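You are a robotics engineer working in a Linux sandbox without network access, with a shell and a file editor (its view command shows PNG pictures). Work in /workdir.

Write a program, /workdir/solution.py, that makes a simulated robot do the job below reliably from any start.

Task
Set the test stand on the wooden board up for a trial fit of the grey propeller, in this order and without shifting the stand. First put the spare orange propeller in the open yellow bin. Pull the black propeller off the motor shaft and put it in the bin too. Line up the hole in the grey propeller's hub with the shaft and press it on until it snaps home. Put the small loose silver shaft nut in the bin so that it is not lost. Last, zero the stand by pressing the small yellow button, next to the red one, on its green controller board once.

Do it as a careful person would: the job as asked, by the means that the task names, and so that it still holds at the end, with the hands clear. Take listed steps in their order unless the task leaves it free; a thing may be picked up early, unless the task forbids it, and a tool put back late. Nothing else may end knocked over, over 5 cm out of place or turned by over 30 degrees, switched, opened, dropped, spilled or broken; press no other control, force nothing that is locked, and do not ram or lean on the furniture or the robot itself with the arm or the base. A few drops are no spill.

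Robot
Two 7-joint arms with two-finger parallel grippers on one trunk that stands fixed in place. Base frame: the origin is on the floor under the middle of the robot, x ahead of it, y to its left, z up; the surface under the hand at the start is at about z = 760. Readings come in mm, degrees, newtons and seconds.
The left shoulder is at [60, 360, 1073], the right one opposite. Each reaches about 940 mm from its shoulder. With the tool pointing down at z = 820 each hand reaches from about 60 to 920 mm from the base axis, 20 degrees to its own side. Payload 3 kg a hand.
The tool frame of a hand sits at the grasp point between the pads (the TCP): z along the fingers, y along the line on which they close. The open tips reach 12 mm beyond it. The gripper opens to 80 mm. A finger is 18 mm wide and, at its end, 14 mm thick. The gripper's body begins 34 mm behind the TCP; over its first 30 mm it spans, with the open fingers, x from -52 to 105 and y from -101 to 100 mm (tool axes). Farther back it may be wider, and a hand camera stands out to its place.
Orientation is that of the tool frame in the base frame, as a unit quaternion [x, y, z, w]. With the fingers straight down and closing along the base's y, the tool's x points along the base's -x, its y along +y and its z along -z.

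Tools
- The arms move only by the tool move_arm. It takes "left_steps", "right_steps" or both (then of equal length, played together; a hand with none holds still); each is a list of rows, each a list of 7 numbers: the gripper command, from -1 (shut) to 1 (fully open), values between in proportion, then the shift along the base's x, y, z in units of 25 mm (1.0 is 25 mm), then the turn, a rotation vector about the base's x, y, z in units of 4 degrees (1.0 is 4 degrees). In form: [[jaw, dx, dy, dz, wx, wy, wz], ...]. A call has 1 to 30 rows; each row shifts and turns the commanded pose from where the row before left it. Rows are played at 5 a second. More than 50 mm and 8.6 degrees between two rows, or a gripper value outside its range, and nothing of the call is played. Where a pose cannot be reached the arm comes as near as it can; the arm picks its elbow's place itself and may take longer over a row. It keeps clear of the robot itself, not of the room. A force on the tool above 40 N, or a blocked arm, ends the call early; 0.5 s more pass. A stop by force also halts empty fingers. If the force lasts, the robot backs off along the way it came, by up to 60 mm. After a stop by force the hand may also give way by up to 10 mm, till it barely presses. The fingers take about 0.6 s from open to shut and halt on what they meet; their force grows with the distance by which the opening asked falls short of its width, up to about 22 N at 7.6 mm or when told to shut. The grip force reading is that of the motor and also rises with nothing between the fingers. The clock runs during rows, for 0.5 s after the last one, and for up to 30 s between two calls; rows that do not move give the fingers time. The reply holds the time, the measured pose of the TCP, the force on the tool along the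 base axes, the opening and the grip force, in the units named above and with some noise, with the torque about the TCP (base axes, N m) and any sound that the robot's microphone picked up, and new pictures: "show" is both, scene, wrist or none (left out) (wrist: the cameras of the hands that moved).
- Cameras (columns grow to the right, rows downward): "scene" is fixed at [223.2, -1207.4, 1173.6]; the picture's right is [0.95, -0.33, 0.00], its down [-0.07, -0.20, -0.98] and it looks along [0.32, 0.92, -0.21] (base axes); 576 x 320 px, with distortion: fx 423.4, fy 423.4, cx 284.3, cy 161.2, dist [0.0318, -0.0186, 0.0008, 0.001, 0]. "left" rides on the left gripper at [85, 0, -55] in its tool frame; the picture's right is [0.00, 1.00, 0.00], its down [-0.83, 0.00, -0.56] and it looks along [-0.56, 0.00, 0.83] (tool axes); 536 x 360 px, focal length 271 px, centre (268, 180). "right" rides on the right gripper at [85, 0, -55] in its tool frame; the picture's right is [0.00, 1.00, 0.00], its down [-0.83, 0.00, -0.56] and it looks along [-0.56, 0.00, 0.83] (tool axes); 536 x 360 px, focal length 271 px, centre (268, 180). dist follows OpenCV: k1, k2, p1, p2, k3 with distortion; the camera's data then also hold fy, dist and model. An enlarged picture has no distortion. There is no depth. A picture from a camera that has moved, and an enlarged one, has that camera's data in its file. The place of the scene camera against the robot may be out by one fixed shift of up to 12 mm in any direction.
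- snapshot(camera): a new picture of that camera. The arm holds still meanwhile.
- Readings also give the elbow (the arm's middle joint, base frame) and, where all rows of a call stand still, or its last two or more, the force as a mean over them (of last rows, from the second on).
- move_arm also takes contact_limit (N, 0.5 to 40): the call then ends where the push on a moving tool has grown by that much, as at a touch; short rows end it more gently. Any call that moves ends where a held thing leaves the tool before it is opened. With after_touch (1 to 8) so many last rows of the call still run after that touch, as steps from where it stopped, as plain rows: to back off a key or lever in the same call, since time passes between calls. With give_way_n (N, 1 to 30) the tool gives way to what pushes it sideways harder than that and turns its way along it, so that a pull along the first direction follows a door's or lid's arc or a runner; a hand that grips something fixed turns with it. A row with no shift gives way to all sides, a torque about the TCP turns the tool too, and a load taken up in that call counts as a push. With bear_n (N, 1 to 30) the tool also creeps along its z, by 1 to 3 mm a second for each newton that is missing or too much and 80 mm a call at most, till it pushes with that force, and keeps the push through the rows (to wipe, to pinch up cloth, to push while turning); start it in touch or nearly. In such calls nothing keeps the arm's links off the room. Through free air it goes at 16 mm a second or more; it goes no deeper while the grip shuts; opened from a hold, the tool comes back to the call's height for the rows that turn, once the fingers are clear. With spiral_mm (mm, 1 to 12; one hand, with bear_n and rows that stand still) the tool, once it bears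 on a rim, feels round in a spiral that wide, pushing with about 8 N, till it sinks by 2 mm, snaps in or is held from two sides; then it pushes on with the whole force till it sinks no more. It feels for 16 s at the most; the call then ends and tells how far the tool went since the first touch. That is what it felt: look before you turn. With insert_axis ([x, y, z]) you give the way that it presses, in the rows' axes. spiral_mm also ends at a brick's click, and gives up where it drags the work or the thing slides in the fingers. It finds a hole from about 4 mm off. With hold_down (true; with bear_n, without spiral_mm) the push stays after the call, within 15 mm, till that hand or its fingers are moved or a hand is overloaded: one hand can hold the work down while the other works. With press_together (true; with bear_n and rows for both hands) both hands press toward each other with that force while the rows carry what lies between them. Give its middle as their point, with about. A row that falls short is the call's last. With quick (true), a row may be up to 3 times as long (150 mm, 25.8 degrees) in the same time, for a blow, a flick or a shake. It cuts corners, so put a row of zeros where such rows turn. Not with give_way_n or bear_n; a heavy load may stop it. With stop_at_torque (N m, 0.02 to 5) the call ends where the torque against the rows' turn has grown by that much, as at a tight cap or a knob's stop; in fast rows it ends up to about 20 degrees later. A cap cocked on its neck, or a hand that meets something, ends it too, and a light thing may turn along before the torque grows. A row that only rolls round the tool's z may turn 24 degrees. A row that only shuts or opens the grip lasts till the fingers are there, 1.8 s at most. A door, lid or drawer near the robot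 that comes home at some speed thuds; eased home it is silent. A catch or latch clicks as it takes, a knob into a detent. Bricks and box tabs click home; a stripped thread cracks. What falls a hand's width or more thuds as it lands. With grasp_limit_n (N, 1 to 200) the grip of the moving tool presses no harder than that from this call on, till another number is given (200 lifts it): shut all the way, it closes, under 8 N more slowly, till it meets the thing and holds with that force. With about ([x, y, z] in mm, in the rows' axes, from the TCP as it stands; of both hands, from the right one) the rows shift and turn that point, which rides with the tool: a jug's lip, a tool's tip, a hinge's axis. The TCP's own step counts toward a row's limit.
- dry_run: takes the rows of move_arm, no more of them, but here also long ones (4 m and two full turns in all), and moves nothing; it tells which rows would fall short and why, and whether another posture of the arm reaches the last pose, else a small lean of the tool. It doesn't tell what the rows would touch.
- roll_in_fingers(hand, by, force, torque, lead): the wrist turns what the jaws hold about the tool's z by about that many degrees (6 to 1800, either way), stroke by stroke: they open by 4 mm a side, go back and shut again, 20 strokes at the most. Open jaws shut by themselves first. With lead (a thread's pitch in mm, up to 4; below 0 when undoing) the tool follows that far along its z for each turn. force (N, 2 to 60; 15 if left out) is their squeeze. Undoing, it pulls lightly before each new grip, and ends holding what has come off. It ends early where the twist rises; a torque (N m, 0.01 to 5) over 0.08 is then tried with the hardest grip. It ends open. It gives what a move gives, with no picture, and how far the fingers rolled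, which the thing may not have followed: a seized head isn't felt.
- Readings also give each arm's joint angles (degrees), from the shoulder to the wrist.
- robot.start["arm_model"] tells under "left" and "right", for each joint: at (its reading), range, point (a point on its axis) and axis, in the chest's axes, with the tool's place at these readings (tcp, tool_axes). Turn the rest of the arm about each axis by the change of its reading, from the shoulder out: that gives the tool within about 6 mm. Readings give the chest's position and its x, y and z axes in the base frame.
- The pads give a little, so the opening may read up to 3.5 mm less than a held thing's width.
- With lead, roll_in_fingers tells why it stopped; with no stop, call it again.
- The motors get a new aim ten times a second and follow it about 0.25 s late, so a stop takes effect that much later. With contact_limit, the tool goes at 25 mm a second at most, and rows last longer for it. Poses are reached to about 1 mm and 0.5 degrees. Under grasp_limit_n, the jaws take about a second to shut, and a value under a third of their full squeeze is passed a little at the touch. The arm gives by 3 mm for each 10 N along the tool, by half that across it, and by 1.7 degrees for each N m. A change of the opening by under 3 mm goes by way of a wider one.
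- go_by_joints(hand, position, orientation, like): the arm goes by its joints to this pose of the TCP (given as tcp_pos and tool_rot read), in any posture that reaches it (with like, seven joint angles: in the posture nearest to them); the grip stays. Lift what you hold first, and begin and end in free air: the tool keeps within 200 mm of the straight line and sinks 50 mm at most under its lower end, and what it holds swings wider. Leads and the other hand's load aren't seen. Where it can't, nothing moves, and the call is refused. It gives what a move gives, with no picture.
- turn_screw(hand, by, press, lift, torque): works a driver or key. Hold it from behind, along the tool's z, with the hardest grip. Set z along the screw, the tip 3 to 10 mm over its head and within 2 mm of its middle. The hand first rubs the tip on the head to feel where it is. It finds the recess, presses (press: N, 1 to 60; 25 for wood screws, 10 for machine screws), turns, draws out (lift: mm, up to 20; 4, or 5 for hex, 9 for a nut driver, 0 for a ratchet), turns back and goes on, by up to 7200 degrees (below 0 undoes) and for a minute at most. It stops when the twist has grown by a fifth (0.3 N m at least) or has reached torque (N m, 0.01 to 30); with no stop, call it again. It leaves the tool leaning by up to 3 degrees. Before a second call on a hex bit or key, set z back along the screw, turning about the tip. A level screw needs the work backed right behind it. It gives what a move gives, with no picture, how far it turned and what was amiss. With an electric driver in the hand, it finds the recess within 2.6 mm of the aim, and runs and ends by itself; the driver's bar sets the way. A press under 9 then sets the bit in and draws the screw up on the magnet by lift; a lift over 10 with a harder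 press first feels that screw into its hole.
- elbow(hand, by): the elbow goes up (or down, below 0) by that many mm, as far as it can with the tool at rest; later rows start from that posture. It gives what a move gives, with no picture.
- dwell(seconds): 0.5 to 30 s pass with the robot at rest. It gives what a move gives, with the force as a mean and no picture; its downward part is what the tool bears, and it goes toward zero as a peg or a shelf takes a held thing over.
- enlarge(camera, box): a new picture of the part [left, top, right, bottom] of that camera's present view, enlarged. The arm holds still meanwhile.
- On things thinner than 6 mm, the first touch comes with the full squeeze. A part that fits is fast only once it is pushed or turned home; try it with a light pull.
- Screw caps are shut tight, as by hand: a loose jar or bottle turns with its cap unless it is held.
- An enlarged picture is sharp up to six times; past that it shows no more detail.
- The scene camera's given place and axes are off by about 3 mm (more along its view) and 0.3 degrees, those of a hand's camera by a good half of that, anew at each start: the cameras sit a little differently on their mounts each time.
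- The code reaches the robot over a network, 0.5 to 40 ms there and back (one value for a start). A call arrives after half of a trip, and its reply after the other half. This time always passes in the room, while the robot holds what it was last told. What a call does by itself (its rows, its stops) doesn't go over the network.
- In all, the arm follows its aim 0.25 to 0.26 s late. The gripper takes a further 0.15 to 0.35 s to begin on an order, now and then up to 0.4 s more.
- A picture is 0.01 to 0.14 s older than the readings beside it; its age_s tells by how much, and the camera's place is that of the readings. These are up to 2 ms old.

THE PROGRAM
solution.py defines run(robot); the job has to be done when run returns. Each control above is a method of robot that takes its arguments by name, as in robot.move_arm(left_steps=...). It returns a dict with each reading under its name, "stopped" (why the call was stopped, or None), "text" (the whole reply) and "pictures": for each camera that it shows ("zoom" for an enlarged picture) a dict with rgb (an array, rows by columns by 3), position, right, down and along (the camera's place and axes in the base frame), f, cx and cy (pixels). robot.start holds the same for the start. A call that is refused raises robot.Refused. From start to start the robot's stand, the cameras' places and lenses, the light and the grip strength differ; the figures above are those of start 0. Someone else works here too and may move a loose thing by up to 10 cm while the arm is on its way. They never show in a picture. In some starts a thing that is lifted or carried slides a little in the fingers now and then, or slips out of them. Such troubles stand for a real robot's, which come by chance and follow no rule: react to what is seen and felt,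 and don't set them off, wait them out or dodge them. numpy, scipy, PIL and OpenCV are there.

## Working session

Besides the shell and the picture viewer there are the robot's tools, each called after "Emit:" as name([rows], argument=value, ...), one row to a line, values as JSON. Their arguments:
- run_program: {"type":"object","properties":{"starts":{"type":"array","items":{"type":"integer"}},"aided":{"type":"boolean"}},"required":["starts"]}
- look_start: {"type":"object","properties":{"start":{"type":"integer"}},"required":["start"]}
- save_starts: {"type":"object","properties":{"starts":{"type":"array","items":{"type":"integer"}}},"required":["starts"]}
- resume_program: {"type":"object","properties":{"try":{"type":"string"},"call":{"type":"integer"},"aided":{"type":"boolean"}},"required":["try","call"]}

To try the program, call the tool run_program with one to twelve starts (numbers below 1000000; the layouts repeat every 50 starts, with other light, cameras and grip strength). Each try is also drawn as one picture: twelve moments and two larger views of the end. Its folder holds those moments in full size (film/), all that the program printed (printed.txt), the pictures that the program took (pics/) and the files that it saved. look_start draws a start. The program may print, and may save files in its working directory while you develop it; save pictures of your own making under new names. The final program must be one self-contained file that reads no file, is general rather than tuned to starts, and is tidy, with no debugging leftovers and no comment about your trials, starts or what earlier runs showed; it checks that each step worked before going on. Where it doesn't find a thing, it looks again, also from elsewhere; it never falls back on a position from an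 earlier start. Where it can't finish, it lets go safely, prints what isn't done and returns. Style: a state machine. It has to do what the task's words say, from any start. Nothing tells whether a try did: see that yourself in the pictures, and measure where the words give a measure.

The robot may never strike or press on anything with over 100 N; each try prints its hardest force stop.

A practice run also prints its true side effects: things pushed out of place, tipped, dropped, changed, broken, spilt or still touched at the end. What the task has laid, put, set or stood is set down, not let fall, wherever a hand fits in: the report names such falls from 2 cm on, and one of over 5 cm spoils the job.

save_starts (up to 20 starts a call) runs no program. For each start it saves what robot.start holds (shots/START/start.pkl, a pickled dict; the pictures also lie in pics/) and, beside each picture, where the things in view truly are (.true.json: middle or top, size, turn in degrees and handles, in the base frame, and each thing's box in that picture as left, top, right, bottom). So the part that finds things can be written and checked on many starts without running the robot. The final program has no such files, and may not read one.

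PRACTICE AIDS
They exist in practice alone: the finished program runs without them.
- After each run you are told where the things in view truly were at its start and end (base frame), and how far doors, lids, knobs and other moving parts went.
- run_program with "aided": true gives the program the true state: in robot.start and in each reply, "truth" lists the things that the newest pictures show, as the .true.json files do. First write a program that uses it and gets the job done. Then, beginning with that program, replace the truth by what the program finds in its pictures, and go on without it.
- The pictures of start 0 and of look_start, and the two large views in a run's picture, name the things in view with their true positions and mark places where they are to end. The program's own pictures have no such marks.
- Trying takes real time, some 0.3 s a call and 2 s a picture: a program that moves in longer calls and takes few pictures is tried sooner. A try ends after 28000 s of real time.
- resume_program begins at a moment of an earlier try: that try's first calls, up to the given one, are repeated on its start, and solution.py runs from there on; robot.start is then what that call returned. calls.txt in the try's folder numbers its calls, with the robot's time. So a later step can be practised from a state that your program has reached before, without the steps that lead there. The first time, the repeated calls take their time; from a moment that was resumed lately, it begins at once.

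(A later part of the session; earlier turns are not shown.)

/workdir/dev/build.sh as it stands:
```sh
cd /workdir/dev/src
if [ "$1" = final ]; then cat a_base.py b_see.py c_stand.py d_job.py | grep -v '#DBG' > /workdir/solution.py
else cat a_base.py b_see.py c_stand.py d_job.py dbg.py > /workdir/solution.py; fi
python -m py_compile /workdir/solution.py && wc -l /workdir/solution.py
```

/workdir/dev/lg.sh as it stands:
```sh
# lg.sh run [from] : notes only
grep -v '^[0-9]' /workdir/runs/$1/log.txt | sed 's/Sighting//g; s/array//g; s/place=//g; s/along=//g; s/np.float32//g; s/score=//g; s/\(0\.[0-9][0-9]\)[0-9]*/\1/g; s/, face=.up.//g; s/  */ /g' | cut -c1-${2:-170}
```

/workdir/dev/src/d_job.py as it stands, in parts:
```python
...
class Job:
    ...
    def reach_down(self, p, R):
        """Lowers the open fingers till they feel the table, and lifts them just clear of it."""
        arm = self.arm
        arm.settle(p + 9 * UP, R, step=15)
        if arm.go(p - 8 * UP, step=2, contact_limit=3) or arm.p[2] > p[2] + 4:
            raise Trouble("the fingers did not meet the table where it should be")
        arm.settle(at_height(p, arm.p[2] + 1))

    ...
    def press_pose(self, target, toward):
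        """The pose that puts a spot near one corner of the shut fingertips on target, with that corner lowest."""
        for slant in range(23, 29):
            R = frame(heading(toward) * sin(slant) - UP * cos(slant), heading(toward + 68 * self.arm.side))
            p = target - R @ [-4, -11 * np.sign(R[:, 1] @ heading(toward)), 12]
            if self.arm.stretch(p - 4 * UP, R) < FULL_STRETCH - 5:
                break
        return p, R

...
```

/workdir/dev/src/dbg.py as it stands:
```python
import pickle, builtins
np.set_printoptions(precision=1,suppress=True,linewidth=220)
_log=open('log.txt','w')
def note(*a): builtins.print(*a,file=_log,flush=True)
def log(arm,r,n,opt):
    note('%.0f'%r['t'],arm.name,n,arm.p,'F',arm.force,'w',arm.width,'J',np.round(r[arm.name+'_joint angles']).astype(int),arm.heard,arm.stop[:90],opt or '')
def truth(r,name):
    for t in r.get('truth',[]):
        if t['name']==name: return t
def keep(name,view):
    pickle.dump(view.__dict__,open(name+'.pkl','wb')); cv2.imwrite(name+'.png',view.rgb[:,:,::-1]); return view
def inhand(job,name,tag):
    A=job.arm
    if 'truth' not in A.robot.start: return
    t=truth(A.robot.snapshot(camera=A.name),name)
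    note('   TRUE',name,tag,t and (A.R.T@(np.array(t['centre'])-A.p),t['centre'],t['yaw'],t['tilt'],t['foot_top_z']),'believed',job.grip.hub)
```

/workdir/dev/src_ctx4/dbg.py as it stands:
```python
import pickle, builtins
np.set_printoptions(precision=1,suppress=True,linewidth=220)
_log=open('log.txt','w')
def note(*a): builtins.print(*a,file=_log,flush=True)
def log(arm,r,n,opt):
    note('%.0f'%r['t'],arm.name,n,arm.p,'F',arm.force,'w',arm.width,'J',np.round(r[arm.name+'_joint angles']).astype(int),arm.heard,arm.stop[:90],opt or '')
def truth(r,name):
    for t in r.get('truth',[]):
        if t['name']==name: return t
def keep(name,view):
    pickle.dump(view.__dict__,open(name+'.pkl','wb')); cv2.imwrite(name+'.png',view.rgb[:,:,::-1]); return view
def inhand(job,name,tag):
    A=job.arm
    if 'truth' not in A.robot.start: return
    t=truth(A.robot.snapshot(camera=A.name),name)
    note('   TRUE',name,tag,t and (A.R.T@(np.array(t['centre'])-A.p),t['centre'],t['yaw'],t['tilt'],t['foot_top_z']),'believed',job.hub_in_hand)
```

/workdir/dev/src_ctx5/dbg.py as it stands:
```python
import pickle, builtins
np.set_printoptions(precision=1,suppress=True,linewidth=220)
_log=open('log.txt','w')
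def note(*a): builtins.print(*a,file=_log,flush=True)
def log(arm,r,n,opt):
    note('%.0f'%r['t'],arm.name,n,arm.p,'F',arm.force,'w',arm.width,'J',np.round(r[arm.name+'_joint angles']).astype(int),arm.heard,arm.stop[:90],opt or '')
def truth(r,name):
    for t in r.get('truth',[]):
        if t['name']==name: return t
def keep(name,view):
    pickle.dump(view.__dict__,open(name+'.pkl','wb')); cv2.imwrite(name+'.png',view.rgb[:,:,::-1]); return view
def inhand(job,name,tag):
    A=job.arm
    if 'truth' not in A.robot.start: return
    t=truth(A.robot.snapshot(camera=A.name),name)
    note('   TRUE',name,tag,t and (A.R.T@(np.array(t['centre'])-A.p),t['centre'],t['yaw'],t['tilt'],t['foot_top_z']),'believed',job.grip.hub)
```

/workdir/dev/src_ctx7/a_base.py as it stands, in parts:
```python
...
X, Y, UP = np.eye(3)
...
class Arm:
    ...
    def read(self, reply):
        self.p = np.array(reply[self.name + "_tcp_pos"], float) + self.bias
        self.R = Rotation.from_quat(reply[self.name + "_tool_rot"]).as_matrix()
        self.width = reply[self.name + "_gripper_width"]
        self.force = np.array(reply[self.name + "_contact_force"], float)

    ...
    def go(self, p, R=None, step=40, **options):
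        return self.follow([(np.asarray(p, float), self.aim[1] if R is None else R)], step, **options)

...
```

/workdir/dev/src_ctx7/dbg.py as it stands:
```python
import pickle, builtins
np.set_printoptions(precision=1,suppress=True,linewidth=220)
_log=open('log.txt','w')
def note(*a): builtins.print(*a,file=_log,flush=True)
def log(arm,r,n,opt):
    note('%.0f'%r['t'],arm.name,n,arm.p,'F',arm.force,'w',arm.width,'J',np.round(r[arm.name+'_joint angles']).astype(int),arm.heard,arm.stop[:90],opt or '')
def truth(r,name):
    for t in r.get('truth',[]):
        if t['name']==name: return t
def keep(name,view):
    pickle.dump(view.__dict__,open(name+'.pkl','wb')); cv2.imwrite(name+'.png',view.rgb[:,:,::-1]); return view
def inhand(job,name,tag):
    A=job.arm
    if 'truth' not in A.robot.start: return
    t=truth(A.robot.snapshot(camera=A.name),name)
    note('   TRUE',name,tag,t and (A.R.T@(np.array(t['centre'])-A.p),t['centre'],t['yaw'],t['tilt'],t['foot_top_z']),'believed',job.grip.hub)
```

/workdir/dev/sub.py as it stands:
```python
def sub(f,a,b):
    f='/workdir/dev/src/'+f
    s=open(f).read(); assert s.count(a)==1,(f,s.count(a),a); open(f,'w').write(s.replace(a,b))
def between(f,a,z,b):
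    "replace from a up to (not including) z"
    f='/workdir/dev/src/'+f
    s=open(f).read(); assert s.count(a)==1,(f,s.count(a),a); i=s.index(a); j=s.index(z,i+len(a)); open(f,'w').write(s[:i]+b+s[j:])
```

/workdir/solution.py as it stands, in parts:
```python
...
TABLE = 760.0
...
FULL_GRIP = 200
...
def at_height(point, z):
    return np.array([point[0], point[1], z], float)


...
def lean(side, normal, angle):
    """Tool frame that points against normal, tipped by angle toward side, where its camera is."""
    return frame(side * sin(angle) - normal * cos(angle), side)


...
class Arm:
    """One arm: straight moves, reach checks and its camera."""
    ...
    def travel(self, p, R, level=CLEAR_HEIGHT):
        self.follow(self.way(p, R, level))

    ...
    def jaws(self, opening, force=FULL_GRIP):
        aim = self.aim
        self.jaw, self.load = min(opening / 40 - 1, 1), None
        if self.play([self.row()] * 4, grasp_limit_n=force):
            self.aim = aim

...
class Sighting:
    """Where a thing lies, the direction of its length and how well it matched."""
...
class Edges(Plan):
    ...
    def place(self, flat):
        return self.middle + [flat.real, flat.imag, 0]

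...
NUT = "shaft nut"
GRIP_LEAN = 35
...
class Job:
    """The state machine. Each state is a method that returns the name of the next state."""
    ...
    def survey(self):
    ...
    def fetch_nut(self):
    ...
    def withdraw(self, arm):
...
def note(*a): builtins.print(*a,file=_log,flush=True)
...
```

```bash
cd /workdir; python - <<'E'
exec(open('/workdir/dev/sub.py').read())
sub('d_job.py','p = target - R @ [-4, -11','p = target - R @ [-5.5, -11')
sub('d_job.py','arm.go(p - 8 * UP, step=2, contact_limit=3)','arm.go(p - 8 * UP, step=1.5, contact_limit=3)')
E
bash dev/build.sh
```

```text
1548 /workdir/solution.py
```

Emit:
run_program(starts=[44,45,46,47,48,49,101,102,103,104,105,106])

```text
start 44: the program ran to its end; ended at 316 s after 188 calls; force stops 0; side effects: none; picture: runs/049_start44/film.png
truly, at the start (base frame, mm): orange propeller middle [550.0, -220.0, 765.0], turned -90.0 degrees; parts bin middle [550.0, 230.0, 822.0], turned -90.0 degrees; motor bell middle [827.0, -63.0, 874.0], turned to 0.0 degrees (shut 0.0, open 360.0); black propeller middle [811.0, -47.0, 874.0], turned -134.0 degrees; spinner nut middle [643.0, -120.0, 765.0], turned -90.0 degrees; marker pen middle [460.0, -400.0, 769.0], turned -90.0 degrees; 4 mm hex key middle [730.0, -415.0, 762.0], turned -70.0 degrees; grey propeller middle [580.0, 0.0, 765.0], turned 0.0 degrees
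truly, at the end (base frame, mm): orange propeller middle [561.0, 231.0, 769.0], turned 27.0 degrees; parts bin middle [550.0, 229.0, 822.0], turned -90.0 degrees; motor bell middle [827.0, -63.0, 874.0], turned to -0.4 degrees (shut 0.0, open 360.0); black propeller middle [537.0, 241.0, 769.0], turned 164.0 degrees; spinner nut middle [548.0, 292.0, 769.0], turned -178.0 degrees; zero button middle [910.0, -183.0, 785.0], slid to -0.0 (shut 0.0, open 1.0); marker pen middle [460.0, -400.0, 769.0], turned -90.0 degrees; 4 mm hex key middle [730.0, -415.0, 762.0], turned -70.0 degrees; small battery middle [785.0, -530.0, 778.0], turned 178.0 degrees; solder reel middle [755.0, 685.0, 779.0], turned -90.0 degrees; cell key middle [769.0, -662.0, 783.0], slid to -0.0 (shut 0.0, open 2.0)
truly, parts that move: motor bell turns from 0 (shut) to 360 (open) degrees: 0 at the start, -0.4 to 0 on the way, -0.4 at the end; cell key slides from 0 (shut) to 2 (open) mm: -0 at the start, -0 to -0 on the way, -0 at the end; zero button slides from 0 (shut) to 1 (open) mm: -0 at the start, -0 to -0 on the way, -0 at the end; record button slides from 0 (shut) to 1 (open) mm: -0 at the start, -0 to -0 on the way, -0 at the end
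All steps are done.

start 45: the program ran to its end; ended at 378 s after 223 calls; force stops 0; side effects: none; picture: runs/049_start45/film.png
truly, at the start (base frame, mm): orange propeller middle [500.0, -220.0, 765.0], turned -90.0 degrees; parts bin middle [500.0, 230.0, 822.0], turned -90.0 degrees; motor bell middle [777.0, -63.0, 874.0], turned to 0.0 degrees (shut 0.0, open 360.0); black propeller middle [761.0, -47.0, 874.0], turned -134.0 degrees; spinner nut middle [593.0, -120.0, 765.0], turned -90.0 degrees; marker pen middle [410.0, -400.0, 769.0], turned -90.0 degrees; pliers middle [735.0, 267.0, 768.0], turned -8.0 degrees; 4 mm hex key middle [680.0, -415.0, 762.0], turned -70.0 degrees; grey propeller middle [530.0, 0.0, 765.0], turned 0.0 degrees
truly, at the end (base frame, mm): orange propeller middle [514.0, 231.0, 769.0], turned -156.0 degrees; parts bin middle [497.0, 228.0, 822.0], turned -90.0 degrees; motor bell middle [777.0, -63.0, 874.0], turned to 13.4 degrees (shut 0.0, open 360.0); black propeller middle [483.0, 243.0, 769.0], turned -107.0 degrees; spinner nut middle [498.0, 288.0, 769.0], turned 180.0 degrees; zero button middle [861.0, -182.0, 785.0], slid to -0.0 (shut 0.0, open 1.0); marker pen middle [410.0, -400.0, 769.0], turned -90.0 degrees; 4 mm hex key middle [680.0, -415.0, 762.0], turned -70.0 degrees; small battery middle [735.0, -530.0, 778.0], turned 178.0 degrees; cell key middle [719.0, -662.0, 783.0], slid to -0.0 (shut 0.0, open 2.0); solder reel middle [705.0, 685.0, 779.0], turned -90.0 degrees; cell checker middle [732.0, -660.0, 773.0], turned -82.0 degrees; plug adapter middle [731.0, 397.0, 764.0], turned -75.0 degrees
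truly, parts that move: motor bell turns from 0 (shut) to 360 (open) degrees: 0 at the start, -1.8 to 13.4 on the way, 13.4 at the end; cell key slides from 0 (shut) to 2 (open) mm: -0 at the start, -0 to -0 on the way, -0 at the end; zero button slides from 0 (shut) to 1 (open) mm: -0 at the start, -0 to -0 on the way, -0 at the end; record button slides from 0 (shut) to 1 (open) mm: -0 at the start, -0 to -0 on the way, -0 at the end
lay_in_bin: the orange propeller slipped out of the fingers
All steps are done.

start 46: the program ran to its end; ended at 376 s after 224 calls; force stops 0; side effects: orange propeller was let fall 4 cm into its place; picture: runs/049_start46/film.png
truly, at the start (base frame, mm): orange propeller middle [550.0, -220.0, 765.0], turned -90.0 degrees; parts bin middle [550.0, 230.0, 822.0], turned -90.0 degrees; motor bell middle [827.0, -63.0, 874.0], turned to 0.0 degrees (shut 0.0, open 360.0); black propeller middle [811.0, -47.0, 874.0], turned -134.0 degrees; spinner nut middle [643.0, -120.0, 765.0], turned -90.0 degrees; marker pen middle [460.0, -400.0, 769.0], turned -90.0 degrees; grey propeller middle [580.0, 0.0, 765.0], turned 0.0 degrees
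truly, at the end (base frame, mm): orange propeller middle [565.0, 214.0, 769.0], turned 29.0 degrees; parts bin middle [549.0, 230.0, 822.0], turned -90.0 degrees; motor bell middle [827.0, -63.0, 874.0], turned to 2.1 degrees (shut 0.0, open 360.0); black propeller middle [538.0, 234.0, 769.0], turned 162.0 degrees; spinner nut middle [548.0, 290.0, 769.0], turned -170.0 degrees; zero button middle [911.0, -183.0, 785.0], slid to -0.0 (shut 0.0, open 1.0); marker pen middle [460.0, -400.0, 769.0], turned -90.0 degrees; 4 mm hex key middle [730.0, -415.0, 762.0], turned -70.0 degrees; small battery middle [785.0, -530.0, 778.0], turned 178.0 degrees; solder reel middle [755.0, 685.0, 779.0], turned -90.0 degrees; cell key middle [769.0, -662.0, 783.0], slid to -0.0 (shut 0.0, open 2.0)
truly, parts that move: motor bell turns from 0 (shut) to 360 (open) degrees: 0 at the start, 0 to 2.1 on the way, 2.1 at the end; cell key slides from 0 (shut) to 2 (open) mm: -0 at the start, -0 to -0 on the way, -0 at the end; zero button slides from 0 (shut) to 1 (open) mm: -0 at the start, -0 to -0 on the way, -0 at the end; record button slides from 0 (shut) to 1 (open) mm: -0 at the start, -0 to -0 on the way, -0 at the end
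hand_over: the orange propeller slipped out of the fingers
fetch_propeller: the orange propeller slipped out of the fingers
All steps are done.

start 47: the program ran to its end; ended at 317 s after 189 calls; force stops 0; side effects: none; picture: runs/049_start47/film.png
truly, at the start (base frame, mm): orange propeller middle [500.0, -220.0, 765.0], turned -90.0 degrees; parts bin middle [500.0, 230.0, 822.0], turned -90.0 degrees; motor bell middle [777.0, -63.0, 874.0], turned to 0.0 degrees (shut 0.0, open 360.0); black propeller middle [761.0, -47.0, 874.0], turned -134.0 degrees; spinner nut middle [593.0, -120.0, 765.0], turned -90.0 degrees; grey propeller middle [530.0, 0.0, 765.0], turned 0.0 degrees; pliers middle [735.0, 267.0, 768.0], turned -8.0 degrees; marker pen middle [410.0, -400.0, 769.0], turned -90.0 degrees; big battery middle [780.0, -180.0, 781.0], turned 148.0 degrees; plug adapter middle [731.0, 396.0, 764.0], turned -75.0 degrees
truly, at the end (base frame, mm): orange propeller middle [517.0, 226.0, 769.0], turned 32.0 degrees; parts bin middle [500.0, 230.0, 822.0], turned -90.0 degrees; motor bell middle [777.0, -63.0, 874.0], turned to -1.2 degrees (shut 0.0, open 360.0); black propeller middle [484.0, 236.0, 769.0], turned 169.0 degrees; spinner nut middle [501.0, 292.0, 769.0], turned 178.0 degrees; zero button middle [860.0, -183.0, 785.0], slid to -0.0 (shut 0.0, open 1.0); marker pen middle [410.0, -400.0, 769.0], turned -90.0 degrees; 4 mm hex key middle [680.0, -415.0, 762.0], turned -70.0 degrees; small battery middle [735.0, -530.0, 778.0], turned 178.0 degrees; cell key middle [719.0, -662.0, 783.0], slid to -0.0 (shut 0.0, open 2.0); cell checker middle [732.0, -661.0, 773.0], turned -82.0 degrees; plug adapter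 middle [731.0, 396.0, 764.0], turned -75.0 degrees
truly, parts that move: motor bell turns from 0 (shut) to 360 (open) degrees: 0 at the start, -1.2 to 0 on the way, -1.2 at the end; cell key slides from 0 (shut) to 2 (open) mm: -0 at the start, -0 to -0 on the way, -0 at the end; zero button slides from 0 (shut) to 1 (open) mm: -0 at the start, -0 to -0 on the way, -0 at the end; record button slides from 0 (shut) to 1 (open) mm: -0 at the start, -0 to -0 on the way, -0 at the end
All steps are done.

start 48: the program ran to its end; ended at 345 s after 198 calls; force stops 0; side effects: none; picture: runs/049_start48/film.png
truly, at the start (base frame, mm): orange propeller middle [550.0, -220.0, 765.0], turned -90.0 degrees; parts bin middle [550.0, 230.0, 822.0], turned -90.0 degrees; motor bell middle [827.0, -63.0, 874.0], turned to 0.0 degrees (shut 0.0, open 360.0); black propeller middle [811.0, -47.0, 874.0], turned -134.0 degrees; spinner nut middle [643.0, -120.0, 765.0], turned -90.0 degrees; grey propeller middle [580.0, 0.0, 765.0], turned 0.0 degrees; pliers middle [785.0, 267.0, 768.0], turned -8.0 degrees; marker pen middle [460.0, -400.0, 769.0], turned -90.0 degrees
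truly, at the end (base frame, mm): orange propeller middle [568.0, 219.0, 769.0], turned 39.0 degrees; parts bin middle [550.0, 229.0, 822.0], turned -90.0 degrees; motor bell middle [827.0, -63.0, 874.0], turned to 5.5 degrees (shut 0.0, open 360.0); black propeller middle [539.0, 252.0, 769.0], turned -112.0 degrees; spinner nut middle [549.0, 291.0, 769.0], turned -179.0 degrees; zero button middle [910.0, -183.0, 785.0], slid to -0.0 (shut 0.0, open 1.0); marker pen middle [460.0, -400.0, 769.0], turned -90.0 degrees; 4 mm hex key middle [730.0, -415.0, 762.0], turned -70.0 degrees; small battery middle [785.0, -530.0, 778.0], turned 178.0 degrees; cell key middle [769.0, -662.0, 783.0], slid to -0.0 (shut 0.0, open 2.0)
truly, parts that move: motor bell turns from 0 (shut) to 360 (open) degrees: 0 at the start, 0 to 5.5 on the way, 5.5 at the end; cell key slides from 0 (shut) to 2 (open) mm: -0 at the start, -0 to -0 on the way, -0 at the end; zero button slides from 0 (shut) to 1 (open) mm: -0 at the start, -0 to -0 on the way, -0 at the end; record button slides from 0 (shut) to 1 (open) mm: -0 at the start, -0 to -0 on the way, -0 at the end
put_nut: the shaft nut slipped out of the fingers
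All steps are done.

start 49: the program ran to its end; ended at 304 s after 175 calls; force stops 0; side effects: none; picture: runs/049_start49/film.png
truly, at the start (base frame, mm): orange propeller middle [550.0, -220.0, 765.0], turned -90.0 degrees; parts bin middle [550.0, 230.0, 822.0], turned -90.0 degrees; motor bell middle [827.0, -63.0, 874.0], turned to 0.0 degrees (shut 0.0, open 360.0); black propeller middle [811.0, -47.0, 874.0], turned -134.0 degrees; spinner nut middle [643.0, -120.0, 765.0], turned -90.0 degrees; pliers middle [785.0, 267.0, 768.0], turned -8.0 degrees; plug adapter middle [781.0, 397.0, 764.0], turned -75.0 degrees; grey propeller middle [580.0, 0.0, 765.0], turned 0.0 degrees; big battery middle [830.0, -180.0, 781.0], turned 148.0 degrees
truly, at the end (base frame, mm): orange propeller middle [571.0, 221.0, 769.0], turned 38.0 degrees; parts bin middle [549.0, 229.0, 822.0], turned -90.0 degrees; motor bell middle [827.0, -63.0, 874.0], turned to -0.1 degrees (shut 0.0, open 360.0); black propeller middle [540.0, 257.0, 769.0], turned -115.0 degrees; spinner nut middle [549.0, 291.0, 769.0], turned 177.0 degrees; zero button middle [910.0, -183.0, 785.0], slid to -0.0 (shut 0.0, open 1.0); marker pen middle [460.0, -400.0, 769.0], turned -90.0 degrees; 4 mm hex key middle [730.0, -415.0, 762.0], turned -70.0 degrees; small battery middle [785.0, -530.0, 778.0], turned 178.0 degrees; cell key middle [769.0, -662.0, 783.0], slid to -0.0 (shut 0.0, open 2.0)
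truly, parts that move: motor bell turns from 0 (shut) to 360 (open) degrees: 0 at the start, -0.1 to 0 on the way, -0.1 at the end; cell key slides from 0 (shut) to 2 (open) mm: -0 at the start, -0 to -0 on the way, -0 at the end; zero button slides from 0 (shut) to 1 (open) mm: -0 at the start, -0 to -0 on the way, -0 at the end; record button slides from 0 (shut) to 1 (open) mm: -0 at the start, -0 to -0 on the way, -0 at the end
All steps are done.

start 101: the program ran to its end; ended at 293 s after 172 calls; force stops 0; side effects: none; picture: runs/049_start101/film.png
truly, at the start (base frame, mm): orange propeller middle [450.0, -220.0, 765.0], turned -90.0 degrees; parts bin middle [450.0, 230.0, 822.0], turned -90.0 degrees; motor bell middle [727.0, -63.0, 874.0], turned to 0.0 degrees (shut 0.0, open 360.0); black propeller middle [711.0, -47.0, 874.0], turned -134.0 degrees; spinner nut middle [543.0, -120.0, 765.0], turned -90.0 degrees; marker pen middle [360.0, -400.0, 769.0], turned -90.0 degrees; 4 mm hex key middle [630.0, -415.0, 762.0], turned -70.0 degrees; grey propeller middle [480.0, 0.0, 765.0], turned 0.0 degrees
truly, at the end (base frame, mm): orange propeller middle [475.0, 231.0, 769.0], turned 38.0 degrees; parts bin middle [452.0, 231.0, 822.0], turned -90.0 degrees; motor bell middle [727.0, -63.0, 874.0], turned to -0.3 degrees (shut 0.0, open 360.0); black propeller middle [441.0, 250.0, 772.0], turned -133.0 degrees; spinner nut middle [450.0, 292.0, 769.0], turned 180.0 degrees; zero button middle [810.0, -183.0, 785.0], slid to -0.0 (shut 0.0, open 1.0); marker pen middle [360.0, -400.0, 769.0], turned -90.0 degrees; 4 mm hex key middle [630.0, -415.0, 762.0], turned -70.0 degrees; small battery middle [685.0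, -530.0, 778.0], turned 178.0 degrees; cell key middle [669.0, -662.0, 783.0], slid to -0.0 (shut 0.0, open 2.0); cell checker middle [682.0, -661.0, 773.0], turned -82.0 degrees; plug adapter middle [681.0, 396.0, 764.0], turned -75.0 degrees; battery lead middle [778.0, -556.0, 774.0]; battery lead middle [779.0, -549.0, 774.0]
truly, parts that move: motor bell turns from 0 (shut) to 360 (open) degrees: 0 at the start, -0.6 to 0 on the way, -0.3 at the end; cell key slides from 0 (shut) to 2 (open) mm: -0 at the start, -0 to -0 on the way, -0 at the end; zero button slides from 0 (shut) to 1 (open) mm: -0 at the start, -0 to -0 on the way, -0 at the end; record button slides from 0 (shut) to 1 (open) mm: -0 at the start, -0 to -0 on the way, -0 at the end
lay_in_bin: the orange propeller slipped out of the fingers
All steps are done.

start 102: the program ran to its end; ended at 317 s after 185 calls; force stops 0; side effects: none; picture: runs/049_start102/film.png
truly, at the start (base frame, mm): orange propeller middle [500.0, -270.0, 765.0], turned -90.0 degrees; parts bin middle [500.0, 180.0, 822.0], turned -90.0 degrees; motor bell middle [777.0, -113.0, 874.0], turned to 0.0 degrees (shut 0.0, open 360.0); black propeller middle [761.0, -97.0, 874.0], turned -134.0 degrees; spinner nut middle [593.0, -170.0, 765.0], turned -90.0 degrees; pliers middle [735.0, 217.0, 768.0], turned -8.0 degrees; grey propeller middle [530.0, -50.0, 765.0], turned 0.0 degrees; marker pen middle [410.0, -450.0, 769.0], turned -90.0 degrees; 4 mm hex key middle [680.0, -465.0, 762.0], turned -70.0 degrees; big battery middle [780.0, -230.0, 781.0], turned 148.0 degrees; motor wire middle [880.0, -72.0, 796.0]; module plug middle [833.0, -81.0, 773.0], turned 106.0 degrees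; plug adapter middle [731.0, 347.0, 764.0], turned -75.0 degrees; motor wire middle [880.0, -68.0, 792.0]; sleeved power module middle [874.0, -38.0, 773.0], turned 161.0 degrees; motor wire middle [883.0, -76.0, 796.0]
truly, at the end (base frame, mm): orange propeller middle [524.0, 167.0, 769.0], turned 34.0 degrees; parts bin middle [500.0, 179.0, 822.0], turned -90.0 degrees; motor bell middle [777.0, -113.0, 874.0], turned to -0.9 degrees (shut 0.0, open 360.0); black propeller middle [489.0, 181.0, 769.0], turned 160.0 degrees; spinner nut middle [501.0, 241.0, 769.0], turned 172.0 degrees; zero button middle [861.0, -232.0, 785.0], slid to -0.0 (shut 0.0, open 1.0); marker pen middle [410.0, -450.0, 769.0], turned -90.0 degrees; 4 mm hex key middle [680.0, -465.0, 762.0], turned -70.0 degrees; solder reel middle [705.0, 635.0, 779.0], turned -90.0 degrees; small battery middle [735.0, -580.0, 778.0], turned 178.0 degrees; cell key middle [719.0, -712.0, 783.0], slid to -0.0 (shut 0.0, open 2.0); cell checker middle [732.0, -710.0, 773.0], turned -82.0 degrees
truly, parts that move: motor bell turns from 0 (shut) to 360 (open) degrees: 0 at the start, -1 to 0 on the way, -0.9 at the end; cell key slides from 0 (shut) to 2 (open) mm: -0 at the start, -0 to -0 on the way, -0 at the end; zero button slides from 0 (shut) to 1 (open) mm: -0 at the start, -0 to -0 on the way, -0 at the end; record button slides from 0 (shut) to 1 (open) mm: -0 at the start, -0 to -0 on the way, -0 at the end
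All steps are done.

start 103: the program ran to its end; ended at 346 s after 204 calls; force stops 0; side effects: none; picture: runs/049_start103/film.png
truly, at the start (base frame, mm): orange propeller middle [500.0, -220.0, 765.0], turned -90.0 degrees; parts bin middle [500.0, 230.0, 822.0], turned -90.0 degrees; motor bell middle [777.0, -63.0, 874.0], turned to 0.0 degrees (shut 0.0, open 360.0); black propeller middle [761.0, -47.0, 874.0], turned -134.0 degrees; spinner nut middle [593.0, -120.0, 765.0], turned -90.0 degrees; marker pen middle [410.0, -400.0, 769.0], turned -90.0 degrees; 4 mm hex key middle [680.0, -415.0, 762.0], turned -70.0 degrees; grey propeller middle [530.0, 0.0, 765.0], turned 0.0 degrees; big battery middle [780.0, -180.0, 781.0], turned 148.0 degrees
truly, at the end (base frame, mm): orange propeller middle [522.0, 219.0, 769.0], turned 36.0 degrees; parts bin middle [500.0, 230.0, 822.0], turned -90.0 degrees; black propeller middle [490.0, 240.0, 769.0], turned 161.0 degrees; spinner nut middle [500.0, 290.0, 771.0], turned -161.0 degrees; zero button middle [860.0, -183.0, 785.0], slid to -0.0 (shut 0.0, open 1.0); marker pen middle [410.0, -400.0, 769.0], turned -90.0 degrees; 4 mm hex key middle [680.0, -415.0, 762.0], turned -70.0 degrees; small battery middle [735.0, -530.0, 778.0], turned 178.0 degrees; cell key middle [719.0, -662.0, 783.0], slid to -0.0 (shut 0.0, open 2.0); solder reel middle [705.0, 685.0, 779.0], turned -90.0 degrees; cell checker middle [732.0, -660.0, 773.0], turned -82.0 degrees; plug adapter middle [731.0, 397.0, 764.0], turned -75.0 degrees
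truly, parts that move: motor bell turns from 0 (shut) to 360 (open) degrees: 0 at the start, -0.1 to 9.4 on the way, 9.4 at the end; cell key slides from 0 (shut) to 2 (open) mm: -0 at the start, -0 to -0 on the way, -0 at the end; zero button slides from 0 (shut) to 1 (open) mm: -0 at the start, -0 to -0 on the way, -0 at the end; record button slides from 0 (shut) to 1 (open) mm: -0 at the start, -0 to -0 on the way, -0 at the end
put_nut: the shaft nut slipped out of the fingers
All steps are done.

start 104: the program ran to its end; ended at 323 s after 186 calls; force stops 0; side effects: none; picture: runs/049_start104/film.png
truly, at the start (base frame, mm): orange propeller middle [550.0, -270.0, 765.0], turned -90.0 degrees; parts bin middle [550.0, 180.0, 822.0], turned -90.0 degrees; motor bell middle [827.0, -113.0, 874.0], turned to 0.0 degrees (shut 0.0, open 360.0); black propeller middle [811.0, -97.0, 874.0], turned -134.0 degrees; spinner nut middle [643.0, -170.0, 765.0], turned -90.0 degrees; marker pen middle [460.0, -450.0, 769.0], turned -90.0 degrees
truly, at the end (base frame, mm): orange propeller middle [567.0, 183.0, 769.0], turned 27.0 degrees; parts bin middle [548.0, 179.0, 822.0], turned -90.0 degrees; motor bell middle [827.0, -113.0, 874.0], turned to 7.4 degrees (shut 0.0, open 360.0); black propeller middle [533.0, 189.0, 769.0], turned 165.0 degrees; spinner nut middle [562.0, 243.0, 769.0], turned 56.0 degrees; zero button middle [910.0, -233.0, 785.0], slid to -0.0 (shut 0.0, open 1.0); marker pen middle [460.0, -450.0, 769.0], turned -90.0 degrees; 4 mm hex key middle [730.0, -465.0, 762.0], turned -70.0 degrees; small battery middle [785.0, -580.0, 778.0], turned 178.0 degrees
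truly, parts that move: motor bell turns from 0 (shut) to 360 (open) degrees: 0 at the start, -0.1 to 7.4 on the way, 7.4 at the end; zero button slides from 0 (shut) to 1 (open) mm: -0 at the start, -0 to -0 on the way, -0 at the end; record button slides from 0 (shut) to 1 (open) mm: -0 at the start, -0 to -0 on the way, -0 at the end
All steps are done.

start 105: the program ran to its end; ended at 300 s after 172 calls; force stops 0; side effects: none; picture: runs/049_start105/film.png
truly, at the start (base frame, mm): orange propeller middle [450.0, -220.0, 765.0], turned -90.0 degrees; parts bin middle [450.0, 230.0, 822.0], turned -90.0 degrees; motor bell middle [727.0, -63.0, 874.0], turned to 0.0 degrees (shut 0.0, open 360.0); black propeller middle [711.0, -47.0, 874.0], turned -134.0 degrees; spinner nut middle [543.0, -120.0, 765.0], turned -90.0 degrees; pliers middle [685.0, 267.0, 768.0], turned -8.0 degrees; plug adapter middle [681.0, 396.0, 764.0], turned -75.0 degrees; big battery middle [730.0, -180.0, 781.0], turned 148.0 degrees; grey propeller middle [480.0, 0.0, 765.0], turned 0.0 degrees; 4 mm hex key middle [630.0, -415.0, 762.0], turned -70.0 degrees; marker pen middle [360.0, -400.0, 769.0], turned -90.0 degrees
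truly, at the end (base frame, mm): orange propeller middle [476.0, 219.0, 769.0], turned 33.0 degrees; parts bin middle [449.0, 229.0, 822.0], turned -90.0 degrees; motor bell middle [727.0, -63.0, 874.0], turned to 4.5 degrees (shut 0.0, open 360.0); black propeller middle [438.0, 232.0, 769.0], turned 161.0 degrees; spinner nut middle [446.0, 286.0, 769.0], turned -172.0 degrees; zero button middle [810.0, -183.0, 785.0], slid to -0.0 (shut 0.0, open 1.0); marker pen middle [360.0, -400.0, 769.0], turned -90.0 degrees; 4 mm hex key middle [630.0, -415.0, 762.0], turned -70.0 degrees; small battery middle [685.0, -530.0, 778.0], turned 178.0 degrees; cell key middle [669.0, -662.0, 783.0], slid to -0.0 (shut 0.0, open 2.0); solder reel middle [655.0, 685.0, 779.0], turned -90.0 degrees; cell checker middle [682.0, -661.0, 773.0], turned -82.0 degrees; plug adapter middle [681.0, 396.0, 764.0], turned -75.0 degrees; battery lead middle [778.0, -556.0, 774.0]; battery lead middle [779.0, -549.0, 774.0]
truly, parts that move: motor bell turns from 0 (shut) to 360 (open) degrees: 0 at the start, -0.1 to 4.5 on the way, 4.5 at the end; cell key slides from 0 (shut) to 2 (open) mm: -0 at the start, -0 to -0 on the way, -0 at the end; zero button slides from 0 (shut) to 1 (open) mm: -0 at the start, -0 to -0 on the way, -0 at the end; record button slides from 0 (shut) to 1 (open) mm: -0 at the start, -0 to -0 on the way, -0 at the end
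All steps are done.

start 106: the program ran to its end; ended at 297 s after 167 calls; force stops 0; side effects: none; picture: runs/049_start106/film.png
truly, at the start (base frame, mm): orange propeller middle [500.0, -270.0, 765.0], turned -90.0 degrees; parts bin middle [500.0, 180.0, 822.0], turned -90.0 degrees; motor bell middle [777.0, -113.0, 874.0], turned to 0.0 degrees (shut 0.0, open 360.0); black propeller middle [761.0, -97.0, 874.0], turned -134.0 degrees; spinner nut middle [593.0, -170.0, 765.0], turned -90.0 degrees; pliers middle [735.0, 217.0, 768.0], turned -8.0 degrees; grey propeller middle [530.0, -50.0, 765.0], turned 0.0 degrees
truly, at the end (base frame, mm): orange propeller middle [528.0, 169.0, 769.0], turned 35.0 degrees; parts bin middle [500.0, 180.0, 822.0], turned -90.0 degrees; motor bell middle [777.0, -113.0, 874.0], turned to 11.5 degrees (shut 0.0, open 360.0); black propeller middle [491.0, 190.0, 769.0], turned 160.0 degrees; spinner nut middle [505.0, 242.0, 769.0], turned 162.0 degrees; zero button middle [860.0, -233.0, 785.0], slid to -0.0 (shut 0.0, open 1.0); marker pen middle [410.0, -450.0, 769.0], turned -90.0 degrees; 4 mm hex key middle [680.0, -465.0, 762.0], turned -70.0 degrees; solder reel middle [705.0, 635.0, 779.0], turned -90.0 degrees; small battery middle [735.0, -580.0, 778.0], turned 178.0 degrees; cell key middle [719.0, -712.0, 783.0], slid to -0.0 (shut 0.0, open 2.0); cell checker middle [732.0, -711.0, 773.0], turned -82.0 degrees
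truly, parts that move: motor bell turns from 0 (shut) to 360 (open) degrees: 0 at the start, -0.4 to 11.5 on the way, 11.5 at the end; cell key slides from 0 (shut) to 2 (open) mm: -0 at the start, -0 to -0 on the way, -0 at the end; zero button slides from 0 (shut) to 1 (open) mm: -0 at the start, -0 to -0 on the way, -0 at the end; record button slides from 0 (shut) to 1 (open) mm: -0 at the start, -0 to -0 on the way, -0 at the end
All steps are done.
```

```bash
cd /workdir; for s in 45 46 48 101 103; do echo == $s; grep -B4 -A1 "^TROUBLE" runs/049_start$s/log.txt | sed 's/J \[[^]]*\]//; s/the commanded.*//' | cut -c1-200; done; sed -n '/^TROUBLE/,/measure_shaft/p' runs/049_start101/log.txt | cut -c1-150
```

```text
== 45
102 right 5 [ 456.3 -180.8 1076.6] F [ 1.3 -0.2 -0.6] w 32.5    
parked right [ 459.5 -540.6 1079.6]
>>>> lay_in_bin
107 left 28 [ 458.2  -32.3 1011.6] F [-0.3  0.8  0.8] w 0.0  heard: thud stopped in row 10 (left hand): the held thing left the tool; 
TROUBLE the orange propeller slipped out of the fingers
>>>> recover
== 46
73 right 4 [ 550.5 -219.1  775.3] F [ 0.3  0.1 -0.4] w 13.2    {'grasp_limit_n': 200}
74 right 4 [ 549.9 -217.9  824.2] F [-0.3  0.3  0.3] w 13.2    
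>>>> hand_over
77 right 30 [ 543.5 -199.8  908.6] F [ 0.  -0.1  1.1] w 0.2   stopped in row 12 (right hand): the held thing left the tool; 
TROUBLE the orange propeller slipped out of the fingers
>>>> recover
--
104 right 13 [ 611.4 -229.3  774.2] F [-0.1  0.   0.6] w 31.9   stopped in row 10 (right hand): the force on the tool changed by as much as was asked; the {'contact_limit': 3}
104 right 2 [ 609.  -229.7  775.3] F [ 0.7  0.  -0.1] w 31.9    
106 right 4 [ 609.  -229.7  775.3] F [-0.2 -0.3 -0.3] w 13.2    {'grasp_limit_n': 200}
108 right 4 [ 608.3 -229.4  825.3] F [0.1 0.2 0.5] w 0.1    
TROUBLE the orange propeller slipped out of the fingers
>>>> recover
== 48
253 left 4 [ 644.3 -120.   773.7] F [ 0.2 -0.7  0. ] w 9.0    {'grasp_limit_n': 200}
254 left 4 [ 643.6 -119.6  824.2] F [-0.1  0.8  0.4] w 9.0    
>>>> put_nut
257 left 22 [617.2 -10.9 965.6] F [0.3 1.1 1. ] w 0.0  heard: thud stopped in row 10 (left hand): the held thing left the tool; 
TROUBLE the shaft nut slipped out of the fingers
>>>> recover
== 101
>>>> lay_in_bin
103 left 28 [ 508.8  252.1 1010.2] F [0.2 0.1 0.7] w 1.1    
bin misfit 0.036223929747530186 0.008781558726673985
105 left 21 [508.8 251.6 973.6] F [-1.1 -1.2  0.4] w 0.0   stopped in row 9 (left hand): the held thing left the tool; 
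TROUBLE the orange propeller slipped out of the fingers
>>>> recover
== 103
253 left 4 [ 592.9 -121.1  773.5] F [ 0.2  0.1 -0.3] w 8.8    {'grasp_limit_n': 200}
254 left 4 [ 594.5 -120.7  823.3] F [-0.3 -0.6 -0.6] w 8.8    
>>>> put_nut
256 left 20 [567.  -16.6 965. ] F [0.3 0.9 0.7] w 0.0  heard: thud stopped in row 9 (left hand): the held thing left the tool; 
TROUBLE the shaft nut slipped out of the fingers
>>>> recover
TROUBLE the orange propeller slipped out of the fingers
>>>> recover
107 left 4 [508.8 251.6 973.4] F [ 0.5 -0.3  0.7] w 24.0 J [  20   -6   -7  142   -1   45 -146]   {'grasp_limit_n': 200}
108 left 5 [508.6 251.8 998.7] F [ 0.3  0.1 -0.8] w 24.0 J [  20   -9   -7  140   -1   49 -145]   
110 left 3 [ 509.3  251.3 1081.1] F [0.9 0.3 0.1] w 24.0 J [  20  -15   -6  133   -2   62 -145]   
parked left [ 458.4  540.8 1079.8]
>>>> check_bin
116 left 11 [ 488.1  230.7 1067.1] F [ 0.6 -0.8  0. ] w 24.0 J [  7   4   7 112   7  97  13]   
bin Sighting(place=array([447.2, 231. , 760. ]), along=array([ 1., -0., -0.]), score=0.99)
>>>> measure_shaft
```

```bash
cd /workdir; cat > dev/t_carry.py <<'E'


def run(robot):
    job=Job(robot); job.survey()
    home=job.seen[NUT].place.copy()
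    grip=Arm.grip; mode=[0]
    def spy(self,name,least,most,force=FULL_GRIP):
        if mode[0]==0:
            if force==8: return grip(self,name,least,most)
            return self.load is not None
        return grip(self,name,least,most,force)
    Arm.grip=spy
    for n in range(16):
      mode[0]=n%2
      try:
        if job.fetch_nut()!='put_nut': continue
        arm=job.arm; R0=arm.R; w=arm.width; z0=arm.aim[0][2]-50
        side = np.cross(UP, job.bin.along) * arm.side
        p = job.bin.place + 50 * side + 27 * UP
        note('CARRY',n,'mode',mode[0],'w',w)
        arm.travel(p + 190 * UP, lean(side, UP, GRIP_LEAN), TABLE + 200)
        note('OUT ok',arm.width)
        arm.travel(at_height(home,z0+10),R0,TABLE+200); arm.go(at_height(home,z0),step=4)
        arm.jaws(30); arm.go(arm.p+100*UP); job.seen[NUT]=Sighting(home,X,0)
      except Trouble as tr:
        note('TROUBLE',tr,job.arm.stop[:20],job.arm.p)
        if isinstance(tr,Slip): job.seen[NUT]=Sighting(tr.place,X,0)
        for a in job.arms: a.load=None; job.withdraw(a)
        if 'not found' in str(tr) or 'no hand' in str(tr): break
E
bash dev/build.sh; cat dev/t_carry.py >> solution.py
```

```text
1548 /workdir/solution.py
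```

Emit:
run_program(starts=[48,33,41,37], aided=true)

```text
start 48: the program ran to its end; ended at 708 s after 732 calls; force stops 1, the hardest at 40 N; side effects: none; picture: runs/050_start48/film.png
truly, at the start (base frame, mm): orange propeller middle [550.0, -220.0, 765.0], turned -90.0 degrees; parts bin middle [550.0, 230.0, 822.0], turned -90.0 degrees; motor bell middle [827.0, -63.0, 874.0], turned to 0.0 degrees (shut 0.0, open 360.0); black propeller middle [811.0, -47.0, 874.0], turned -134.0 degrees; spinner nut middle [643.0, -120.0, 765.0], turned -90.0 degrees; grey propeller middle [580.0, 0.0, 765.0], turned 0.0 degrees; pliers middle [785.0, 267.0, 768.0], turned -8.0 degrees; marker pen middle [460.0, -400.0, 769.0], turned -90.0 degrees
truly, at the end (base frame, mm): orange propeller middle [548.0, -221.0, 765.0], turned -85.0 degrees; parts bin middle [550.0, 230.0, 822.0], turned -90.0 degrees; motor bell middle [827.0, -63.0, 874.0], turned to 0.0 degrees (shut 0.0, open 360.0); black propeller middle [811.0, -47.0, 874.0], turned -134.0 degrees; spinner nut middle [584.0, 177.0, 769.0], turned -168.0 degrees; marker pen middle [460.0, -400.0, 769.0], turned -90.0 degrees; 4 mm hex key middle [730.0, -415.0, 762.0], turned -70.0 degrees; small battery middle [785.0, -530.0, 778.0], turned 178.0 degrees; cell key middle [769.0, -662.0, 783.0], slid to -0.0 (shut 0.0, open 2.0)
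truly, parts that move: motor bell turns from 0 (shut) to 360 (open) degrees: 0 at the start, 0 to 0 on the way, 0 at the end; cell key slides from 0 (shut) to 2 (open) mm: -0 at the start, -0 to -0 on the way, -0 at the end; zero button slides from 0 (shut) to 1 (open) mm: -0 at the start, -0 to -0 on the way, -0 at the end

start 33: the program ran to its end; ended at 367 s after 315 calls; force stops 0; side effects: none; picture: runs/050_start33/film.png
truly, at the start (base frame, mm): orange propeller middle [550.0, -220.0, 765.0], turned -90.0 degrees; parts bin middle [550.0, 230.0, 822.0], turned -90.0 degrees; motor bell middle [827.0, -63.0, 874.0], turned to 0.0 degrees (shut 0.0, open 360.0); black propeller middle [811.0, -47.0, 874.0], turned -134.0 degrees; spinner nut middle [643.0, -120.0, 765.0], turned -90.0 degrees; marker pen middle [460.0, -400.0, 769.0], turned -90.0 degrees; pliers middle [785.0, 267.0, 768.0], turned -8.0 degrees; grey propeller middle [580.0, 0.0, 765.0], turned 0.0 degrees; plug adapter middle [781.0, 397.0, 764.0], turned -75.0 degrees
truly, at the end (base frame, mm): orange propeller middle [550.0, -220.0, 765.0], turned -90.0 degrees; parts bin middle [550.0, 230.0, 822.0], turned -90.0 degrees; motor bell middle [827.0, -63.0, 874.0], turned to 0.0 degrees (shut 0.0, open 360.0); black propeller middle [811.0, -47.0, 874.0], turned -134.0 degrees; spinner nut middle [581.0, 225.0, 769.0], turned -116.0 degrees; marker pen middle [460.0, -400.0, 769.0], turned -90.0 degrees; 4 mm hex key middle [730.0, -415.0, 762.0], turned -70.0 degrees; small battery middle [785.0, -530.0, 778.0], turned 178.0 degrees; solder reel middle [755.0, 685.0, 779.0], turned -90.0 degrees; cell key middle [769.0, -662.0, 783.0], slid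 to -0.0 (shut 0.0, open 2.0)
truly, parts that move: motor bell turns from 0 (shut) to 360 (open) degrees: 0 at the start, 0 to 0 on the way, 0 at the end; cell key slides from 0 (shut) to 2 (open) mm: -0 at the start, -0 to -0 on the way, -0 at the end; zero button slides from 0 (shut) to 1 (open) mm: -0 at the start, -0 to -0 on the way, -0 at the end

start 41: the program ran to its end; ended at 721 s after 407 calls; force stops 0; side effects: none; picture: runs/050_start41/film.png
truly, at the start (base frame, mm): orange propeller middle [500.0, -220.0, 765.0], turned -90.0 degrees; parts bin middle [500.0, 230.0, 822.0], turned -90.0 degrees; motor bell middle [777.0, -63.0, 874.0], turned to 0.0 degrees (shut 0.0, open 360.0); black propeller middle [761.0, -47.0, 874.0], turned -134.0 degrees; spinner nut middle [593.0, -120.0, 765.0], turned -90.0 degrees; marker pen middle [410.0, -400.0, 769.0], turned -90.0 degrees; grey propeller middle [530.0, 0.0, 765.0], turned 0.0 degrees; 4 mm hex key middle [680.0, -415.0, 762.0], turned -70.0 degrees
truly, at the end (base frame, mm): orange propeller middle [500.0, -220.0, 765.0], turned -90.0 degrees; parts bin middle [500.0, 230.0, 822.0], turned -90.0 degrees; motor bell middle [777.0, -63.0, 874.0], turned to 0.0 degrees (shut 0.0, open 360.0); black propeller middle [761.0, -47.0, 874.0], turned -134.0 degrees; spinner nut middle [593.0, -124.0, 765.0], turned -100.0 degrees; grey propeller middle [530.0, 0.0, 765.0], turned 0.0 degrees; big battery middle [780.0, -180.0, 781.0], turned 148.0 degrees; thrust stand middle [867.0, -116.0, 825.0], turned -90.0 degrees; controller board middle [855.0, -147.0, 784.0], turned -29.0 degrees; balance wire middle [868.0, -217.0, 780.0]; balance wire middle [868.0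, -218.0, 778.0]; balance wire middle [868.0, -218.0, 776.0]; taped harness middle [881.0, -40.0, 794.0]; motor wire middle [880.0, -22.0, 796.0]; motor wire middle [883.0, -26.0, 796.0]; motor wire middle [880.0, -18.0, 792.0]
truly, parts that move: motor bell turns from 0 (shut) to 360 (open) degrees: 0 at the start, 0 to 0 on the way, 0 at the end; cell key slides from 0 (shut) to 2 (open) mm: -0 at the start, -0 to -0 on the way, -0 at the end; zero button slides from 0 (shut) to 1 (open) mm: -0 at the start, -0 to -0 on the way, -0 at the end

start 37: the program ran to its end; ended at 742 s after 425 calls; force stops 0; side effects: none; picture: runs/050_start37/film.png
truly, at the start (base frame, mm): orange propeller middle [500.0, -220.0, 765.0], turned -90.0 degrees; parts bin middle [500.0, 230.0, 822.0], turned -90.0 degrees; motor bell middle [777.0, -63.0, 874.0], turned to 0.0 degrees (shut 0.0, open 360.0); black propeller middle [761.0, -47.0, 874.0], turned -134.0 degrees; spinner nut middle [593.0, -120.0, 765.0], turned -90.0 degrees; pliers middle [735.0, 267.0, 768.0], turned -8.0 degrees; plug adapter middle [731.0, 396.0, 764.0], turned -75.0 degrees; grey propeller middle [530.0, 0.0, 765.0], turned 0.0 degrees
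truly, at the end (base frame, mm): orange propeller middle [500.0, -220.0, 765.0], turned -90.0 degrees; parts bin middle [500.0, 230.0, 822.0], turned -90.0 degrees; motor bell middle [777.0, -63.0, 874.0], turned to 0.0 degrees (shut 0.0, open 360.0); black propeller middle [761.0, -47.0, 874.0], turned -134.0 degrees; spinner nut middle [594.0, -119.0, 765.0], turned -90.0 degrees; grey propeller middle [530.0, 0.0, 765.0], turned 0.0 degrees; big battery middle [780.0, -180.0, 781.0], turned 148.0 degrees; thrust stand middle [867.0, -116.0, 825.0], turned -90.0 degrees; module plug middle [833.0, -31.0, 773.0], turned 106.0 degrees; controller board middle [855.0, -147.0, 784.0], turned -29.0 degrees; balance wire middle [868.0, -217.0, 780.0]; taped harness middle [881.0, -40.0, 794.0]; motor wire middle [880.0, -22.0, 796.0]; motor wire middle [883.0, -26.0, 796.0]; jumper wire middle [911.0, -102.0, 824.0]; sleeved power module middle [874.0, 12.0, 773.0], turned 161.0 degrees
truly, parts that move: motor bell turns from 0 (shut) to 360 (open) degrees: 0 at the start, 0 to 0 on the way, 0 at the end; cell key slides from 0 (shut) to 2 (open) mm: -0 at the start, -0 to -0 on the way, -0 at the end
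```

```bash
cd /workdir; for s in 48 33 41 37; do echo == $s; grep -h "^CARRY\|^OUT\|TROUBLE" runs/050_start$s/log.txt | cut -c1-110 | tr '\n' ' ' | sed 's/CARRY/\n/g; s/mode/m/g; s/OUT ok/ok/g' | awk '/TROUBLE/{print;next}{printf "%s |",$0}END{print ""}'; done
```

```text
== 48
 | 0 m 0 w 8.9 ok 8.9  | 1 m 1 w 9.2 ok 9.2 TROUBLE the shaft nut slipped out of the fingers stopped in row 10 (l [600.1  59.7 967.3] TROUBLE the fingers did not meet the table where it should be stopped in row 2 (le [582.9  -3.9 781.4] TROUBLE the fingers did not meet the table where it should be stopped in row 3 (le [582.5  -3.2 779.7] TROUBLE the fingers did not meet the table where it should be stopped in row 2 (le [581.1  -1.2 781.2] 
 6 m 0 w 13.6 ok 13.6  | 7 m 1 w 13.6 ok 13.4 TROUBLE the fingers did not meet the table where it should be stopped in row 3 (le [ 643.8 -120.4  781.2] TROUBLE the fingers did not meet the table where it should be stopped in row 3 (le [ 552.7 -220.1  782. ] TROUBLE the fingers did not meet the table where it should be stopped in row 2 (le [ 553.3 -219.9  782.3] TROUBLE the fingers did not meet the table where it should be stopped in row 1 (le [ 552.5 -220.3  781.8] TROUBLE the fingers did not meet the table where it should be stopped in row 2 (le [ 551.4 -220.6  781.9] TROUBLE the left arm was stopped (stopped in row 3 (left hand): the force on the tool passed i) stopped in row TROUBLE the fingers did not meet the table where it should be stopped in row 3 (le [ 552.  -220.7  781.8] 

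== 33
 | 0 m 0 w 8.8 ok 8.8  | 1 m 1 w 8.7 ok 8.7  | 2 m 0 w 8.9 ok 8.9  | 3 m 1 w 8.7 ok 8.7  | 4 m 0 w 8.8 ok 8.8 TROUBLE the shaft nut slipped out of the fingers stopped in row 9 (le [584.2 120.3 970.3] TROUBLE the shaft nut was not found  [ 765.6  410.4 1085.9] 

== 41
 | 0 m 0 w 8.9 ok 8.9  | 1 m 1 w 8.7 ok 8.7  | 2 m 0 w 9.0 ok 9.0  | 3 m 1 w 9.1 ok 9.1  | 4 m 0 w 9.0 ok 9.0  | 5 m 1 w 9.1 ok 9.1  | 6 m 0 w 8.9 ok 8.9  | 7 m 1 w 8.7 ok 8.7  | 8 m 0 w 9.2 ok 9.2  | 9 m 1 w 9.1 ok 9.1  | 10 m 0 w 9.0 ok 9.0  | 11 m 1 w 9.1 ok 9.1  | 12 m 0 w 8.8 ok 8.8  | 13 m 1 w 9.0 ok 9.0  | 14 m 0 w 8.7 ok 8.7  | 15 m 1 w 8.9 ok 8.9  |
== 37
 | 0 m 0 w 9.3 ok 9.3  | 1 m 1 w 9.4 ok 9.4  | 2 m 0 w 9.2 ok 9.2  | 3 m 1 w 9.2 ok 9.2  | 4 m 0 w 9.2 ok 9.1  | 5 m 1 w 9.1 ok 9.1  | 6 m 0 w 9.1 ok 9.1  | 7 m 1 w 9.0 ok 9.0  | 8 m 0 w 9.2 ok 9.2  | 9 m 1 w 9.4 ok 9.4  | 10 m 0 w 9.1 ok 9.1  | 11 m 1 w 9.4 ok 9.4  | 12 m 0 w 9.4 ok 9.4  | 13 m 1 w 9.0 ok 9.0  | 14 m 0 w 9.3 ok 9.3  | 15 m 1 w 9.1 ok 9.1  |
```

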